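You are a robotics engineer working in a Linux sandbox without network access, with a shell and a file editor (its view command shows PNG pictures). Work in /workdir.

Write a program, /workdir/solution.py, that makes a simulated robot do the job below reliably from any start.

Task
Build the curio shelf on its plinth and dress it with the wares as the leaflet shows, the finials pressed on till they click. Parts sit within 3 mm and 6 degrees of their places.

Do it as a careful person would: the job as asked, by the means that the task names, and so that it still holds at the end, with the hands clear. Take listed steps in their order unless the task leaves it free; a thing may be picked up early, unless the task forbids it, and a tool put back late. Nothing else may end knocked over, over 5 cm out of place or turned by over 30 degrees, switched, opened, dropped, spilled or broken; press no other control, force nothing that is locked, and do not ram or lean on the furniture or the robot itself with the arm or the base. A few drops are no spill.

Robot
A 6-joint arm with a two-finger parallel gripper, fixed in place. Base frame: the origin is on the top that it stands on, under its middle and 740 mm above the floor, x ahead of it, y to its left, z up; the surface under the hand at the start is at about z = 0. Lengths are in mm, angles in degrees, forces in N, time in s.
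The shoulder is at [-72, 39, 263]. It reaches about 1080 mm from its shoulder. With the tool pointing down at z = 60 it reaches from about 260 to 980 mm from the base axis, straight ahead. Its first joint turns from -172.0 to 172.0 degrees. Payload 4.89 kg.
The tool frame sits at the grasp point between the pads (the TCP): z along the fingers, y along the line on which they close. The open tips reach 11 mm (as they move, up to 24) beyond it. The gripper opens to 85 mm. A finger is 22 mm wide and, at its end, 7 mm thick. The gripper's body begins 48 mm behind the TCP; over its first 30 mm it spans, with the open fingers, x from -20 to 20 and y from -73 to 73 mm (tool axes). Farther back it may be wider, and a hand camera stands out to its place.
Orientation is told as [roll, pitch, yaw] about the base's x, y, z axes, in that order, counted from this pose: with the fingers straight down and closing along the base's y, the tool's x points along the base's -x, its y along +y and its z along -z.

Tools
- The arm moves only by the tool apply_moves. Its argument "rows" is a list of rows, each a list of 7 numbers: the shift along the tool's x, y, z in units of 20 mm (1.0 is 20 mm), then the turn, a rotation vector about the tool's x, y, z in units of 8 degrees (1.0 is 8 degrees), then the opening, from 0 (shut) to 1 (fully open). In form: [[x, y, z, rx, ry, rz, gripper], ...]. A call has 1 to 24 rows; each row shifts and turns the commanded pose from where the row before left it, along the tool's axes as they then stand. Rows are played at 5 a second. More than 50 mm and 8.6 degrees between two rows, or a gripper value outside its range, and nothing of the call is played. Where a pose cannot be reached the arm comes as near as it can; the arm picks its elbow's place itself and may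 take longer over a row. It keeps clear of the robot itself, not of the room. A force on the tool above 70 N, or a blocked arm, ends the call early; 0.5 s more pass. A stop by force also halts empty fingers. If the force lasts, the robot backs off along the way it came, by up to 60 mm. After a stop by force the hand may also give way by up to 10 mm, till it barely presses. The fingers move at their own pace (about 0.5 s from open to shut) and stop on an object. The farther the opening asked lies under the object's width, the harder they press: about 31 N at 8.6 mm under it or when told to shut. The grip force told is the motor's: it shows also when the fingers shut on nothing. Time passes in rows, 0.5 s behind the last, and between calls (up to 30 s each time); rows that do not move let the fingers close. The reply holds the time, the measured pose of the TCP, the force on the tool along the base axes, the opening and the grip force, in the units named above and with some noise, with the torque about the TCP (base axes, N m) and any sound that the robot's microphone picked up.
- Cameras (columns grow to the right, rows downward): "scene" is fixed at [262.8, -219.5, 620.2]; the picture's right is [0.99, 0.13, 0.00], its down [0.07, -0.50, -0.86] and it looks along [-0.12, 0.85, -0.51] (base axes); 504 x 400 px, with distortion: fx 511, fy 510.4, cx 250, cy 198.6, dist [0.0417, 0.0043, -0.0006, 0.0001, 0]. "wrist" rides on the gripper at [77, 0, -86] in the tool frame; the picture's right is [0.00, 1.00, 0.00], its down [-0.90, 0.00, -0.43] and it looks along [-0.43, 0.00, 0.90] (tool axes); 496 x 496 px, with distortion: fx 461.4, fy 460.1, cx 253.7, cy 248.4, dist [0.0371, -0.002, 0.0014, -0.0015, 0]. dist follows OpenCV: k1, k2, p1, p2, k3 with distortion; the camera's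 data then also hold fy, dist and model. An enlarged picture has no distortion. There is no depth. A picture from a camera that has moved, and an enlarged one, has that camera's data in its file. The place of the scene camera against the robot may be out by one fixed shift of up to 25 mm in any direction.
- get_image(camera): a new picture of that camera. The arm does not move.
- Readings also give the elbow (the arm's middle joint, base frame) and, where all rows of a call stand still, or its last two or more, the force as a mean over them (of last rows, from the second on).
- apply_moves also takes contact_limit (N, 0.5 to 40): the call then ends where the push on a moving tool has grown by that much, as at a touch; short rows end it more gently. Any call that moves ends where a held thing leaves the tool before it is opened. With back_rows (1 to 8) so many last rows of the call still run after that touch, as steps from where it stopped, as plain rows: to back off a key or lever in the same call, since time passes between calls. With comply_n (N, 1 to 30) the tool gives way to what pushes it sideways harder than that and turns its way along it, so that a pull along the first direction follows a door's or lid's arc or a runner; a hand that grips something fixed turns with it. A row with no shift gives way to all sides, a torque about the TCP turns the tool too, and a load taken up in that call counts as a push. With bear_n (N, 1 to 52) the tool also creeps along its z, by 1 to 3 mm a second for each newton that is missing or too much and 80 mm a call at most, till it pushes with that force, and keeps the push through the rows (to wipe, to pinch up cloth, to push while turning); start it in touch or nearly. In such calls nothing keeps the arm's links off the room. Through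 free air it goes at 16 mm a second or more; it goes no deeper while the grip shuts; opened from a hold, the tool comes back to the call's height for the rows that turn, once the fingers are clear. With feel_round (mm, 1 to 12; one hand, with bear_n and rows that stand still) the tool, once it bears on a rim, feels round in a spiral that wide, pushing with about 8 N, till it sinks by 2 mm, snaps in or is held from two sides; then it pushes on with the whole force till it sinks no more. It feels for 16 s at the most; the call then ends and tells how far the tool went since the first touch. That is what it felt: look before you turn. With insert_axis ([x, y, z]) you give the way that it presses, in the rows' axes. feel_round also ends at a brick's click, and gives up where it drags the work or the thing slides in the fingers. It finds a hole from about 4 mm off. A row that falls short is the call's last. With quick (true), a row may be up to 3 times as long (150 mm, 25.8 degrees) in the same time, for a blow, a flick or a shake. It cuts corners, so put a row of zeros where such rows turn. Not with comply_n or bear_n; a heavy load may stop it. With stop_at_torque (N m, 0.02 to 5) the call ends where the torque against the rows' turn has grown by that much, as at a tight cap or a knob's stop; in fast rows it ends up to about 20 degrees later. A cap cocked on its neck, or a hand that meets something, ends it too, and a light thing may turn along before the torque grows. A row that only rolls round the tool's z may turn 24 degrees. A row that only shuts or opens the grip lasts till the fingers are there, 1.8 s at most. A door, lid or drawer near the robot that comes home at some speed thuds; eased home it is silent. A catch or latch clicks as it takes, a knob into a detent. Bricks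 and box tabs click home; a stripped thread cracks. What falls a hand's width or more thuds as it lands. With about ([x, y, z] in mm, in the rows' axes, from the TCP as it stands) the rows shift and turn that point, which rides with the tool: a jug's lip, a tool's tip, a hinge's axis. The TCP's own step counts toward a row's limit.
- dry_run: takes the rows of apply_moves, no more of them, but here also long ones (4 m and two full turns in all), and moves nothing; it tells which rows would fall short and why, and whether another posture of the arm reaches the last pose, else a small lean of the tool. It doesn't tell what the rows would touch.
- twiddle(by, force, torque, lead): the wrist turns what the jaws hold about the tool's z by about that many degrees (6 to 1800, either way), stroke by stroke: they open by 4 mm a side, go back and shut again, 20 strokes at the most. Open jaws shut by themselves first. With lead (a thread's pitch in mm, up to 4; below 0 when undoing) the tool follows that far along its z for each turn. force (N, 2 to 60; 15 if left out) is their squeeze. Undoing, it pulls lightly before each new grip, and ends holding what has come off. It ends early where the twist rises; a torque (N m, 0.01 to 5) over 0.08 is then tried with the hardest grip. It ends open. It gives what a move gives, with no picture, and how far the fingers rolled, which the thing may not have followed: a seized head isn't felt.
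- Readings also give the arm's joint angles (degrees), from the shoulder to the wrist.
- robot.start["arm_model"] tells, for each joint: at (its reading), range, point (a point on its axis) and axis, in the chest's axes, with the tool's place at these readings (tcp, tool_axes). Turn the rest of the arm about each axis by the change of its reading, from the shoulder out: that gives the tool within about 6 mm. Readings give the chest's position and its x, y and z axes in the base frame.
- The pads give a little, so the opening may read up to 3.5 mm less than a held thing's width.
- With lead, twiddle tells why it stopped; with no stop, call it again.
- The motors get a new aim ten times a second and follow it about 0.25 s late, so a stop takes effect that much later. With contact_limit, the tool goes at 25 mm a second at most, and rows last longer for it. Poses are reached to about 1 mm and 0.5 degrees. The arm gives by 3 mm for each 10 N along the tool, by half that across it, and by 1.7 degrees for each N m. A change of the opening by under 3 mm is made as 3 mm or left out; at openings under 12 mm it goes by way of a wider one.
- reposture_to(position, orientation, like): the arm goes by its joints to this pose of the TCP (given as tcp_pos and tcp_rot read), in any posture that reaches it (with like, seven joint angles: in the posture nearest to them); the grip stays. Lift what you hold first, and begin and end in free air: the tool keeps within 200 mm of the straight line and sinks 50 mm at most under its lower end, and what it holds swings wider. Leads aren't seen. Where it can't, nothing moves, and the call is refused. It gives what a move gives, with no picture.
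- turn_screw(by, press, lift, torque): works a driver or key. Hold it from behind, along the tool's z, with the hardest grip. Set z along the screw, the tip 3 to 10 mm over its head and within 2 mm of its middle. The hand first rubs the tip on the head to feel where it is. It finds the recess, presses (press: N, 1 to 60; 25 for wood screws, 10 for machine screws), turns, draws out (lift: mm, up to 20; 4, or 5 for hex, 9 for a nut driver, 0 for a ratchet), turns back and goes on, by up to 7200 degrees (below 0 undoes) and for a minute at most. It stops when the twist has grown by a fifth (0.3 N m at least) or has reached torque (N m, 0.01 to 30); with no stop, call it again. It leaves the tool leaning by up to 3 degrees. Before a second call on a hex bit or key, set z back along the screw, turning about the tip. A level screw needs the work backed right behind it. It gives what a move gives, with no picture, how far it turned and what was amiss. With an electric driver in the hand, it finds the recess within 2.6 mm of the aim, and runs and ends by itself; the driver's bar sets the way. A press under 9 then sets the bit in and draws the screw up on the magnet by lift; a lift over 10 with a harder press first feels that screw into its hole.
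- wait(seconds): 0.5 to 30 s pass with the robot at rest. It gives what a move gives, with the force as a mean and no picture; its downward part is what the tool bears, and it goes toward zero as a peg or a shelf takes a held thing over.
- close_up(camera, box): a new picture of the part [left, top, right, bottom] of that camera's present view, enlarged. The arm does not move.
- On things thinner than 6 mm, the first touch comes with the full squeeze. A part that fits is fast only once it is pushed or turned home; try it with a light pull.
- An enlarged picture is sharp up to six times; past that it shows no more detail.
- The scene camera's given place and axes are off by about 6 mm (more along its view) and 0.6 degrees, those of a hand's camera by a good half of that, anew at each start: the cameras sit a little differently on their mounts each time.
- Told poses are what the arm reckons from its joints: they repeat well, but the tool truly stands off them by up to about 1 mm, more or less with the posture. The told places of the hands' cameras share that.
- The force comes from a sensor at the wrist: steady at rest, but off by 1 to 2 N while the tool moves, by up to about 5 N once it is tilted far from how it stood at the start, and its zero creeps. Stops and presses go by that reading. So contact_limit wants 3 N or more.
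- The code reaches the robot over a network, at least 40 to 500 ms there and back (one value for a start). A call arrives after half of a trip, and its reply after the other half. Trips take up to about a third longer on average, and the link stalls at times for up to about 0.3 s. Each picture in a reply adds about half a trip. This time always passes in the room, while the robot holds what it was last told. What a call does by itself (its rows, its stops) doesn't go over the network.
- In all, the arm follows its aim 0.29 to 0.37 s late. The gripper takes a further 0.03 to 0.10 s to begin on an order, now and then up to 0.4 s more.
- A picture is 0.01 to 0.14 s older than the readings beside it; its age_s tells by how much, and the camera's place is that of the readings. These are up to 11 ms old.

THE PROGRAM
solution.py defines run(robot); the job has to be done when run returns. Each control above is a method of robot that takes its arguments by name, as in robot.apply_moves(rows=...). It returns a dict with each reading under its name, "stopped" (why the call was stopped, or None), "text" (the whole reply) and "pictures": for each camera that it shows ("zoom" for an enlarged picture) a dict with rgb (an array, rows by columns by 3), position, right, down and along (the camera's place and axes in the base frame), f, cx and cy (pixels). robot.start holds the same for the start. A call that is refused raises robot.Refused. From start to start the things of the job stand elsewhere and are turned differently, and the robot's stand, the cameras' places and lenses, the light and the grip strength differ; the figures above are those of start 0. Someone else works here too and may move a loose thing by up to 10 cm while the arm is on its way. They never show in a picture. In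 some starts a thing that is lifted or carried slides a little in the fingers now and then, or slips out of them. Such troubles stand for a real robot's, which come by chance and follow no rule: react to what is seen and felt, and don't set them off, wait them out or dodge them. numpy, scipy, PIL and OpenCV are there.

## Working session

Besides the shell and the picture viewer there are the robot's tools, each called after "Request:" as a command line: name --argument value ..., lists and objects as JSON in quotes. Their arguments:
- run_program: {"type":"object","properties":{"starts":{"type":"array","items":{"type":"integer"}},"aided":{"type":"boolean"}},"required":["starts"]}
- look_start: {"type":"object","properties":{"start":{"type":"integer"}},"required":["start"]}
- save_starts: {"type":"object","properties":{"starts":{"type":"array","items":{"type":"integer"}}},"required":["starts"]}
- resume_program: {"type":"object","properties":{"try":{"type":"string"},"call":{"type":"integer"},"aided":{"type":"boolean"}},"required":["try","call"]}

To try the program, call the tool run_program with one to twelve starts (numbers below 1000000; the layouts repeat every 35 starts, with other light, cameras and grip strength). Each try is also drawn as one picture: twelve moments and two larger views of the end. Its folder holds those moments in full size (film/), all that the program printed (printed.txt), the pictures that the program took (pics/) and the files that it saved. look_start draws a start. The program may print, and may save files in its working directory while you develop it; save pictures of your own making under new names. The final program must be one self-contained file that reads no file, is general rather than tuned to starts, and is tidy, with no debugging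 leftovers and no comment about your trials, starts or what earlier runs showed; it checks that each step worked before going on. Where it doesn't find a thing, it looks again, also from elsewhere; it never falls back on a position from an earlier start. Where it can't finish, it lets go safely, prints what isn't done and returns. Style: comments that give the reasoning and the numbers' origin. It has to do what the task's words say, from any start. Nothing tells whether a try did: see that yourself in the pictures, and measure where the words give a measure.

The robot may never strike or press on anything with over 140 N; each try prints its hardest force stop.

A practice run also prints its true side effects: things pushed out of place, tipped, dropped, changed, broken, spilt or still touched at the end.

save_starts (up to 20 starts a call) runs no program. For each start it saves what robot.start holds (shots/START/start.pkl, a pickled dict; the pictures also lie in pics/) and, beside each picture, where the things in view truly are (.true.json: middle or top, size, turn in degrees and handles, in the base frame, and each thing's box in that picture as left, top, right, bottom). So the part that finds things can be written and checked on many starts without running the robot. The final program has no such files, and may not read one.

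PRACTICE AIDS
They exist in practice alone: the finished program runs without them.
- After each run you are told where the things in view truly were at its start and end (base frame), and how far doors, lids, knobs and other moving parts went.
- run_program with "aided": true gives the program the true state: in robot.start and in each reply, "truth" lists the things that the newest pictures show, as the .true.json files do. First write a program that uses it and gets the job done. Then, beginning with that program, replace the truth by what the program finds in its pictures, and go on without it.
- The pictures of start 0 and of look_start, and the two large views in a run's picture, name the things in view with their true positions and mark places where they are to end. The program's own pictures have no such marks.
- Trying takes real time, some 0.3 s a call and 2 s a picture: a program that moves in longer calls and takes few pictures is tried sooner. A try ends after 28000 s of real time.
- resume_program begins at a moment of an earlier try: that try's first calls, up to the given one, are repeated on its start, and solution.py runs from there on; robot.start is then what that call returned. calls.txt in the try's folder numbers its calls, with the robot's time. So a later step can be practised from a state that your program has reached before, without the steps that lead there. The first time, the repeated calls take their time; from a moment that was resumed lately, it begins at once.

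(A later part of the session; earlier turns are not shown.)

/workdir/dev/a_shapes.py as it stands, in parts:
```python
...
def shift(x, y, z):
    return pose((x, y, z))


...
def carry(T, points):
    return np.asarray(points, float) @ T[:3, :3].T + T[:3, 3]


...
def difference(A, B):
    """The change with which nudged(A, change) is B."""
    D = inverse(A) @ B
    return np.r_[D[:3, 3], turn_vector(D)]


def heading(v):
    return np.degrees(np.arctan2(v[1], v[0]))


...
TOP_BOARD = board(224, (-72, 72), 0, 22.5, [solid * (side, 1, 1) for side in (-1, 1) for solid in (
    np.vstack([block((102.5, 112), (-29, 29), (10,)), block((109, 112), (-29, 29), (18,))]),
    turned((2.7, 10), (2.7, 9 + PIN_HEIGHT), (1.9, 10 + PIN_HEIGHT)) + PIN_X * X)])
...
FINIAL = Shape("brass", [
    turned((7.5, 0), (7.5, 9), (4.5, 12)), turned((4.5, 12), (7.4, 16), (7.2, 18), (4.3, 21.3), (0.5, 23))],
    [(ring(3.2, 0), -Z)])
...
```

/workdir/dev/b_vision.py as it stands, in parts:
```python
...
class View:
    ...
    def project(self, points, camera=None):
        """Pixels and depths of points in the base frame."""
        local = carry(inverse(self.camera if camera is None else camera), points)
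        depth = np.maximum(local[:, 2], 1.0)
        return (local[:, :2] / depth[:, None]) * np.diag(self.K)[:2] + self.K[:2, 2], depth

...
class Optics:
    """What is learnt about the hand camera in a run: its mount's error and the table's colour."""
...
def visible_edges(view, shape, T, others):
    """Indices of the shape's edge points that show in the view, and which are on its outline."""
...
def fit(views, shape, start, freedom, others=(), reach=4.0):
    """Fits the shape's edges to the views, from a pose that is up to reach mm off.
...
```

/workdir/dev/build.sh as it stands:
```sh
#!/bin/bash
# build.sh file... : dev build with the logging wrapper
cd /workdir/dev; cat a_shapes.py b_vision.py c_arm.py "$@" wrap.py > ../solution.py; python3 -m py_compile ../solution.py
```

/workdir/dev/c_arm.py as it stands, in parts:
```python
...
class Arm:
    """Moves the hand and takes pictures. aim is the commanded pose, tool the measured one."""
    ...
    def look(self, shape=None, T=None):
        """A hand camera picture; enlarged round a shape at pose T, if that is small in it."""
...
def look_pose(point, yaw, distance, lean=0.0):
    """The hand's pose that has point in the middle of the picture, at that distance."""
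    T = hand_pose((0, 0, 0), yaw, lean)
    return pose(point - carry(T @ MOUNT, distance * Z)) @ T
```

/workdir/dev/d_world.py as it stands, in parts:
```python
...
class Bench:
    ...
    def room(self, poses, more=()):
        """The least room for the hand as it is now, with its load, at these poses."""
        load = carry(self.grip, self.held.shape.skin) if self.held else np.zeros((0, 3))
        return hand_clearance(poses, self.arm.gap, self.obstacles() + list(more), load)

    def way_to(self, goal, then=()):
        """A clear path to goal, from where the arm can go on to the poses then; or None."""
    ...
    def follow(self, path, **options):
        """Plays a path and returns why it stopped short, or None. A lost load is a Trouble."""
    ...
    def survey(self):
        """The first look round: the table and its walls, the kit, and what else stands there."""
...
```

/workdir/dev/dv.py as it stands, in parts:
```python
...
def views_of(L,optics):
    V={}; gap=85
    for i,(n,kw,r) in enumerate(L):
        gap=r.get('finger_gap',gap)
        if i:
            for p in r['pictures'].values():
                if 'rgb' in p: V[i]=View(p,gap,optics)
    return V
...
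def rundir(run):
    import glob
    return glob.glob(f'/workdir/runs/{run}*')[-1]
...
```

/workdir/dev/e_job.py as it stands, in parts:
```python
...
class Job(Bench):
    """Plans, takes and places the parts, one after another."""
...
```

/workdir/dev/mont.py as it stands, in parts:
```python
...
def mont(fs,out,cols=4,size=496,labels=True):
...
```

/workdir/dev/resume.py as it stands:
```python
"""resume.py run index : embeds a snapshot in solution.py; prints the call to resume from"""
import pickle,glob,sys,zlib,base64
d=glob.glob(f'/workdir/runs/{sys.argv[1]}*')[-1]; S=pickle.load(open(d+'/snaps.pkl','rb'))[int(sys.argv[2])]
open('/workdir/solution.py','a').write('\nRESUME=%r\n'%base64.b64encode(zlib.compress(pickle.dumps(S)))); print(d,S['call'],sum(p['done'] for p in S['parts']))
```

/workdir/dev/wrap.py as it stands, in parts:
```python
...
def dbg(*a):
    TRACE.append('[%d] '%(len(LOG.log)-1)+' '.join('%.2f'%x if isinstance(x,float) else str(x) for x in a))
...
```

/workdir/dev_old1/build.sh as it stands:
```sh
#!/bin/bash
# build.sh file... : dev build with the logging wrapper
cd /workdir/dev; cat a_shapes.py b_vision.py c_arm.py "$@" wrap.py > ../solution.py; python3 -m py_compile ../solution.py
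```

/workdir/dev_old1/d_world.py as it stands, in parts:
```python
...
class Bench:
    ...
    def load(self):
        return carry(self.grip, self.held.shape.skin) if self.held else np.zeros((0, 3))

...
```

View /workdir/v/a.png

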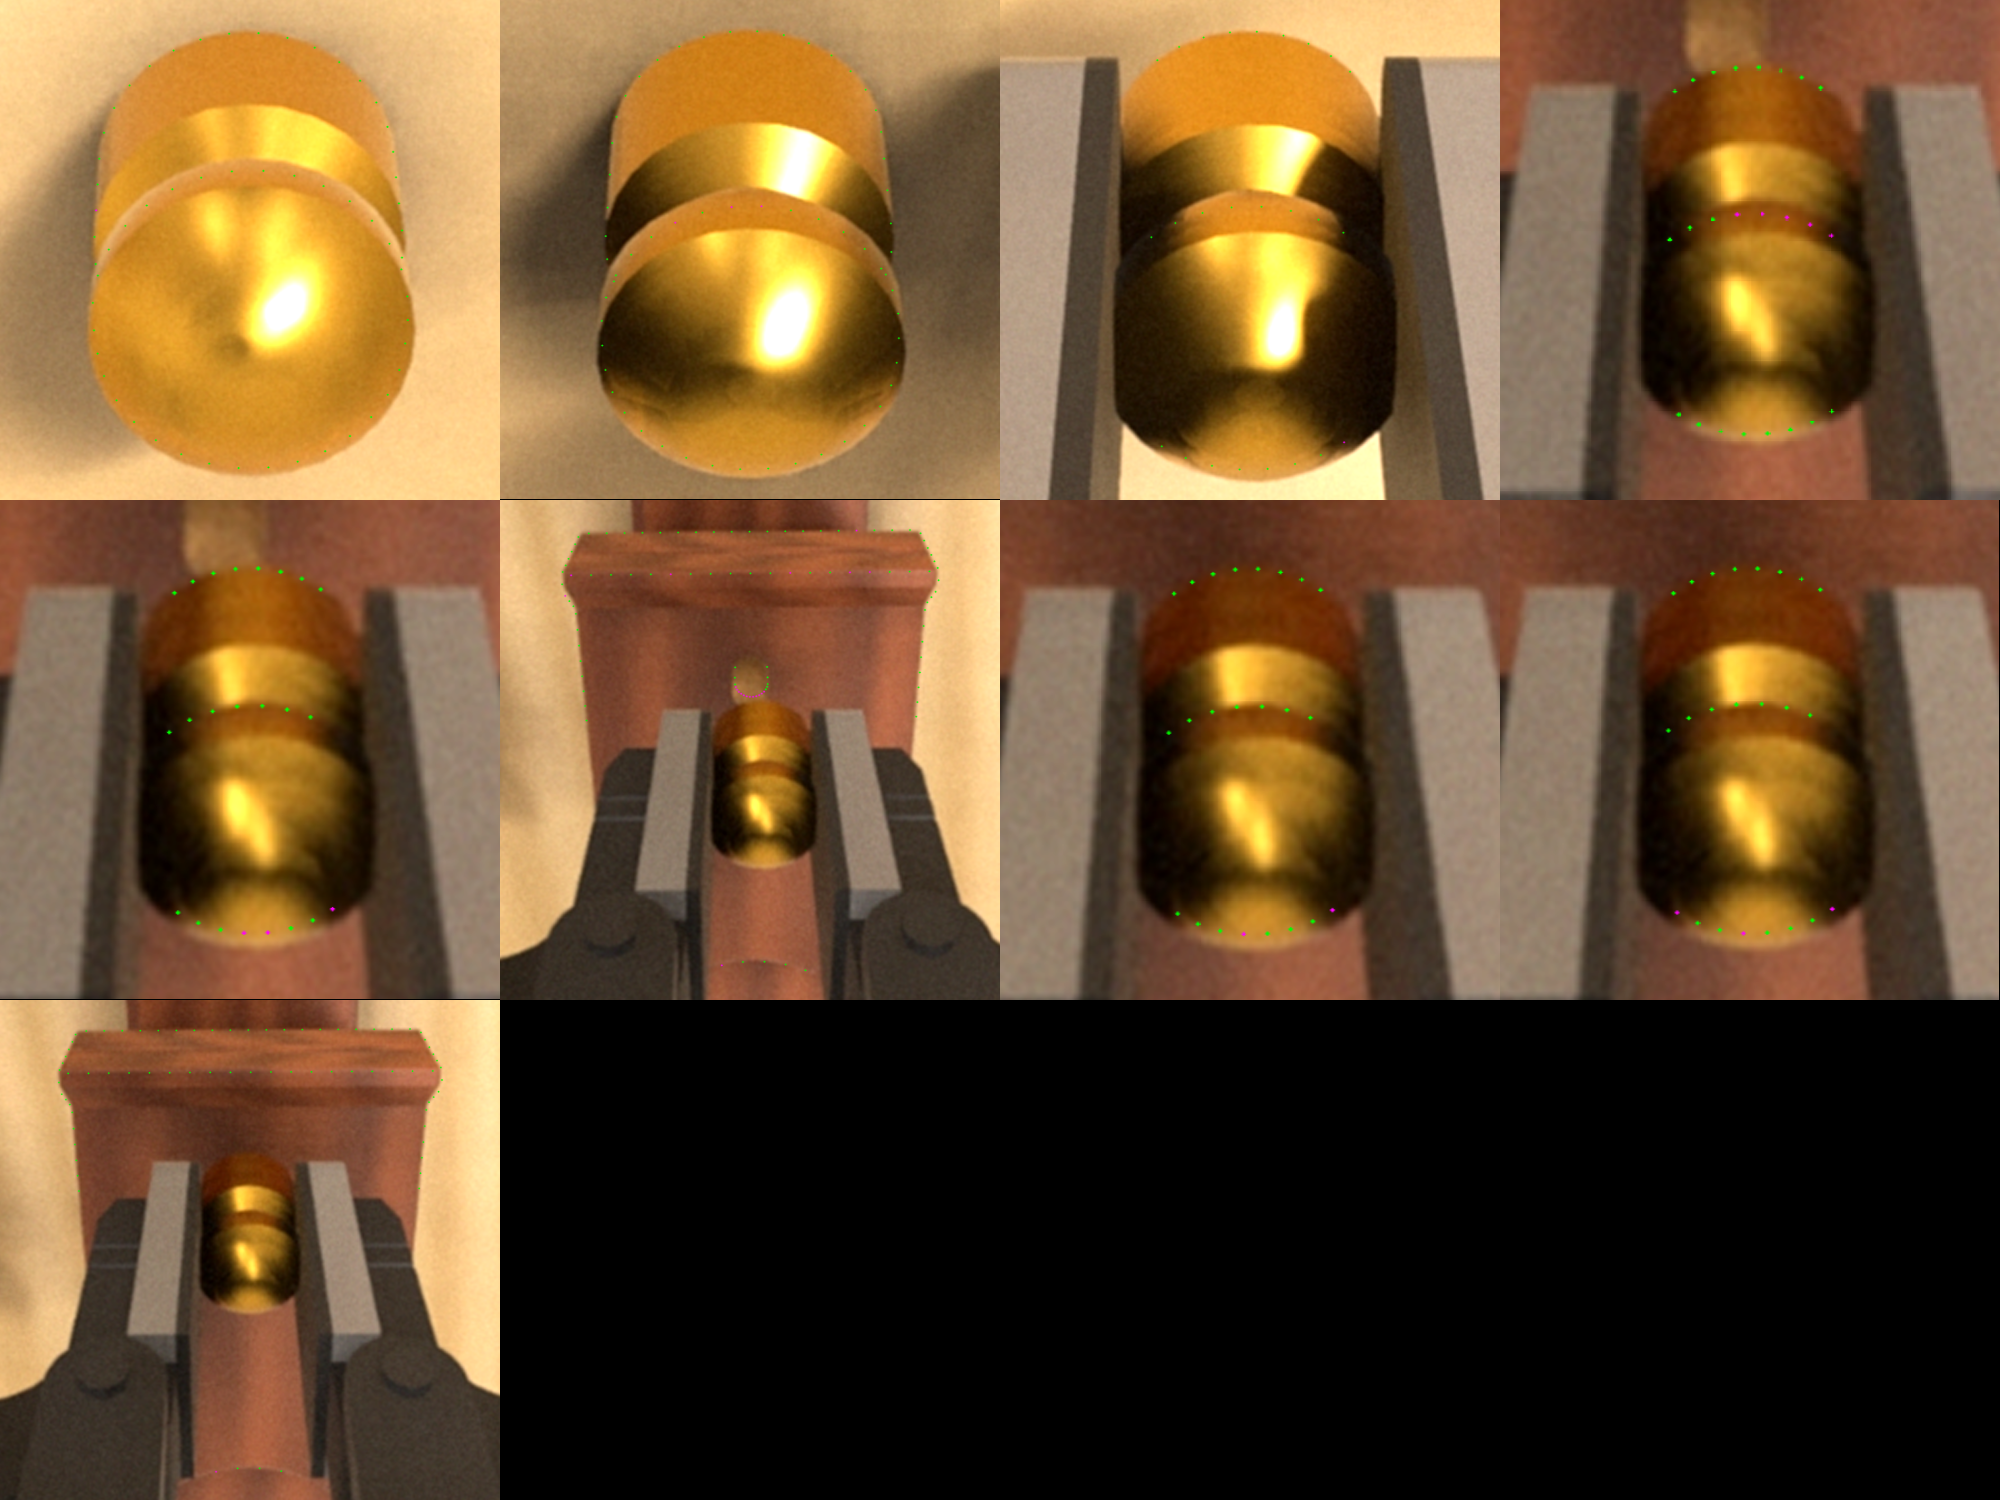

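```bash
cd /workdir/dev; cat shapefit.py | head -60; cat > x6.py <<'EOF'
def run(robot):
    job=Job(Arm(robot)); job.survey(); arm=job.arm
    B=job.parts[12].pose
    for x,z in ((92,14),(-92,20)):
        P=carry(B,(x,0,z))
        for yaw,lean in ((0,0),(90,-30),(180,0),(-90,-30),(0,-35),(180,-35),(90,25)):
            T=look_pose(P,heading(B[:3,0])+yaw,170,lean)
            if job.room([T])>10:
                path=job.way_to(T)
                if path and not job.follow(path):
                    arm.look(); arm.look(FINIAL,B@shift(x,0,5)); dbg(x,yaw,lean)
EOF
python3 - <<'EOF'
import pickle
S=pickle.load(open('/workdir/runs/027_start27/snaps.pkl','rb'))
print([(s['call']) for s in S])
EOF
./build.sh d_world.py e_job.py x6.py; python3 resume.py 027 3
```

```text
from dv import *
import re
from scipy.spatial import cKDTree
def data(run):
    L=load(run); op=Optics(); W=pickle.load(open(f'../runs/{run}/world.pkl','rb')); op.mount_error=W['mount']; op.table=W['table']; op.calibrated=True
    V=views_of(L,op); S={}
    for l in open(f'../runs/{run}/trace.txt'):
        m=re.match(r'\[(\d+)\] shot (.*)',l)
        if m: S.setdefault(m[2],[]).append(V[int(m[1])])
    return W,S
def obs(names,extra=()):
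    O=[]
    for run in ('011_start27','011_start24'):
        W,S=data(run)
        for n in names: O+=[[v,W['poses'][n]] for v in S[n]]
    for run,name in extra:
        R=Replay(run); best={}
        for f in R.fits(0,9999):
            if f['name']==name and len(f['views'])==1 and (f['call'] not in best): best[f['call']]=[f['views'][0],f['T']]
        O+=best.values()
    return O
def optimise(make,theta,O,sigma,colour,iters=8,yaw_sd=30):
    theta=np.array(theta,float); th0=theta.copy(); n=len(theta)
    verts=lambda th: np.vstack(make(th)[0]+[r for r,_ in make(th)[1]])
    for it in range(iters):
        sh=Shape(colour,*make(theta)); V0=verts(theta); dV=np.array([verts(theta+.01*e)-V0 for e in np.eye(n)])/.01
        tree=cKDTree(V0); H=np.diag(1/np.broadcast_to(sigma,n)**2); g=H@(theta-th0); sup=[]
        for o in O:
            v,T=o; f=fit([v],sh,T,np.diag(1/np.array([50,50,1,.1,.1,yaw_sd]))@np.kron(np.eye(2),T[:3,:3]),(),2 if it==0 else 1); o[1]=T=f.pose; sup.append(f.support)
            s=EdgeSearch(v,sh,T,(),3.0); pl,w=s.best(T,1.5 if it<iters/2 else .6); w=w/max(w.mean(),1e-9)*.2
            d,i=tree.query(s.points,4); k=1/(d+.05)**2; k/=k.sum(1,keepdims=True); dP=(dV[:,i]*k[None,...,None]).sum(2)
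            J=np.column_stack([((v.project(carry(T,s.points+.01*dp))[0]-s.pixels)*s.normals).sum(1)/.01 for dp in dP])
            r,Jp=linearised(lambda c:s.residuals(nudged(T,c),pl),6)
            sw=np.sqrt(w)/s.scale/.3; J,Jp,r=J*sw[:,None],Jp*sw[:,None],r*sw
            Hp=Jp.T@Jp+(lambda W:W.T@W)(on_level(T,.7,.1)); A=J.T@Jp@np.linalg.inv(Hp)
            H=H+J.T@J-A@Jp.T@J; g=g+J.T@r-A@Jp.T@r
        theta-=np.clip(np.linalg.solve(H,g),-1,1)
        if it in(0,iters-1): print(it,np.mean(sup).round(3),np.round(sup,2))
    return theta
def show(sh,O,out='../v/a.png',n=12):
    mont([draw(v,sh,fit([v],sh,T,on_level(T,1),(),1).pose,(),k=2,crop=10) for v,T in O[:n]],out,5,380)
if __name__=='__main__':
  if sys.argv[1]=='teapot':
    zs=(0,6,15,23,32,41)
    def make(t):
        h=t[7:28].reshape(7,3); s=t[28:43].reshape(5,3)[:4]
        return [turned(*zip(t[:7],zs+(t[44],))),*tube(*h),*tube(*s)],[(ring(t[43],t[44]),Z),(ring(t[45],t[46]),Z)]
    th=[19.5,26,30.7,32.3,31,27.2,22.5,-26.4,38.3,5,-35.4,42.5,4.7,-43.9,41,4.3,-48,33.6,4,-46.8,24.5,3.9,-40.6,16.9,4,-30.4,13.6,5, 25.5,25,12.5,27,33,10,31,42,6,35,48,3.7,0,0,0, 14.8,46.5,17.8,49,2.6,48.5,36]
    O=obs(['teapot'],[('015','TEAPOT')]); t=optimise(make,th,O,1.5,'wood',10); print(t.round(1).tolist()); print(np.array([(heading(T[:3,0]),T[2,3]) for v,T in O]).T); show(Shape('wood',*make(t)),O)
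  if sys.argv[1]=='vase':
    def make(t):
        return [turned((t[0],0),(t[1],12),(t[2],25),(t[3],38),(t[4],t[5]),(t[6],56),(t[7],63),(t[8],t[9])),turned((t[10],66),(t[10],t[11])),turned((t[10],t[11]),(t[12],t[13]),(t[14],81))],[]
    th=[13.6,17,20,22.5,23.7,47.5,21,16.7,8.3,67,8.3,76,11.5,79.5,10.8]
    O=obs(['vase'],[('015','VASE'),('016','VASE')]); t=optimise(make,th,O,1.5,'celadon',10); print(t.round(1).tolist()); show(Shape('celadon',*make(t)),O)
[1, 22, 43, 127, 128, 129, 130, 131, 132, 133, 134]
/workdir/runs/027_start27 127 13
```

Request:
resume_program --try "027_start27" --call 428 --aided true

```text
start 27: the program ran to its end; ended at 763 s after 56 calls; force stops 0; side effects: none; picture: runs/028_start27/film.png
truly, at the start (base frame, mm): shelf plinth middle [262.0, -525.0, 11.0], turned -99.0 degrees; medium upright middle [385.0, -234.0, 48.0], turned -90.0 degrees; medium upright middle [385.0, -298.0, 48.0], turned -90.0 degrees; tallest upright middle [385.0, -170.0, 73.0], turned -90.0 degrees; short upright middle [385.0, -330.0, 38.0], turned -90.0 degrees; tall upright middle [385.0, -202.0, 63.0], turned -90.0 degrees; short upright middle [385.0, -266.0, 38.0], turned -90.0 degrees; long shelf board middle [268.0, -797.0, 5.0], turned -117.0 degrees; short shelf board middle [397.0, -766.0, 5.0], turned -75.0 degrees; top shelf board middle [420.0, -492.0, 9.0], turned 81.0 degrees; show cup middle [262.0, -281.0, 14.0], turned -155.0 degrees; bud vase middle [176.0, -310.0, 40.0], turned -88.0 degrees; show teapot middle [117.0, -515.0, 25.0], turned 141.0 degrees; show teapot lid middle [70.0, -665.0, 14.0], turned 131.0 degrees; brass finial middle [166.0, -728.0, 8.0], turned -130.0 degrees; brass finial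 middle [31.0, -476.0, 8.0], turned 16.0 degrees
truly, at the end (base frame, mm): shelf plinth middle [262.0, -525.0, 11.0], turned -99.0 degrees; medium upright middle [281.0, -407.0, 52.0], turned -99.0 degrees; medium upright middle [262.0, -526.0, 52.0], turned -99.0 degrees; tallest upright middle [242.0, -644.0, 77.0], turned -99.0 degrees; short upright middle [253.0, -577.0, 162.0], turned -100.0 degrees; tall upright middle [276.0, -435.0, 137.0], turned -99.0 degrees; short upright middle [258.0, -549.0, 112.0], turned -99.0 degrees; long shelf board middle [269.0, -479.0, 87.0], turned -99.0 degrees; short shelf board middle [250.0, -598.0, 137.0], turned -100.0 degrees; top shelf board middle [264.0, -506.0, 191.0], turned 81.0 degrees; show cup middle [272.0, -466.0, 33.0], turned 40.0 degrees; show cup middle [269.0, -479.0, 104.0], turned 25.0 degrees; show cup middle [248.0, -613.0, 153.0], turned -176.0 degrees; bud vase middle [251.0, -587.0, 59.0], turned 52.0 degrees; show teapot middle [117.0, -515.0, 25.0], turned 141.0 degrees; show teapot lid middle [70.0, -665.0, 14.0], turned 131.0 degrees
calls 57 real 30 cpu 3
```

```bash
cd /workdir/dev; cat > t24.py <<'EOF'
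from dv import *
d=rundir('028'); L=load(os.path.basename(d)); S=pickle.load(open(d+'/snaps.pkl','rb'))[-1]
op=Optics(); op.calibrated=True; op.mount_error=S['mount']; op.table=S['table']
V=views_of(L,op); B=S['parts'][12]['pose']
calls=[int(l[1:l.index(']')]) for l in open(d+'/trace.txt')]
if __name__=='__main__':
    ims=[]
    for c in calls:
        f=fit([V[c-1]],TOP_BOARD,B,(2,2,.5,.1,.1,.5),(),3); print(c,difference(B,f.pose),f.support)
        v=V[c]; im=v.rgb[...,::-1].copy(); im=np.clip(im*1.4,0,255).astype(np.uint8)
        idx,o=visible_edges(v,TOP_BOARD,f.pose,())
        for p in v.project(carry(f.pose,TOP_BOARD.point[idx]))[0]: cv2.circle(im,(int(p[0]*8),int(p[1]*8)),12,(0,255,0),-1,cv2.LINE_AA,3)
        ims.append(im)
    mont(ims,'../v/a.png',5,400)
EOF
python3 t24.py
```

```text
5 [-0.35  0.58 -0.01  0.    0.    0.08] 0.9076659584880812
9 [-0.47 -0.2   0.14  0.03  0.01 -0.22] 0.9445827058856597
13 [ 0.24  0.72  0.26 -0.    0.02  0.16] 0.9352349796179965
18 [ 0.08  0.84 -0.42  0.03  0.02  0.23] 0.9140596564655776
22 [-3.25  0.54 -0.72  0.    0.06  0.08] 0.8257075492885129
26 [-0.24  1.37  0.18 -0.   -0.    0.14] 0.9306844678202346
30 [ 0.15  0.17 -0.06 -0.   -0.02  0.06] 0.8632133673089669
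34 [-0.25 -0.43 -0.41  0.    0.01 -0.17] 0.8750877597370806
38 [-0.03  0.05 -0.04  0.   -0.01  0.18] 0.9701442389972899
43 [ 0.32  0.52 -0.35  0.02  0.01  0.32] 0.8724758735807587
47 [-1.04 -0.17 -0.52  0.   -0.01  0.05] 0.6349602927474994
52 [ 0.91  0.32 -0.12  0.   -0.01  0.18] 0.8292997153351861
56 [-0.11  0.88 -0.09  0.   -0.    0.19] 0.9632010144860543
```

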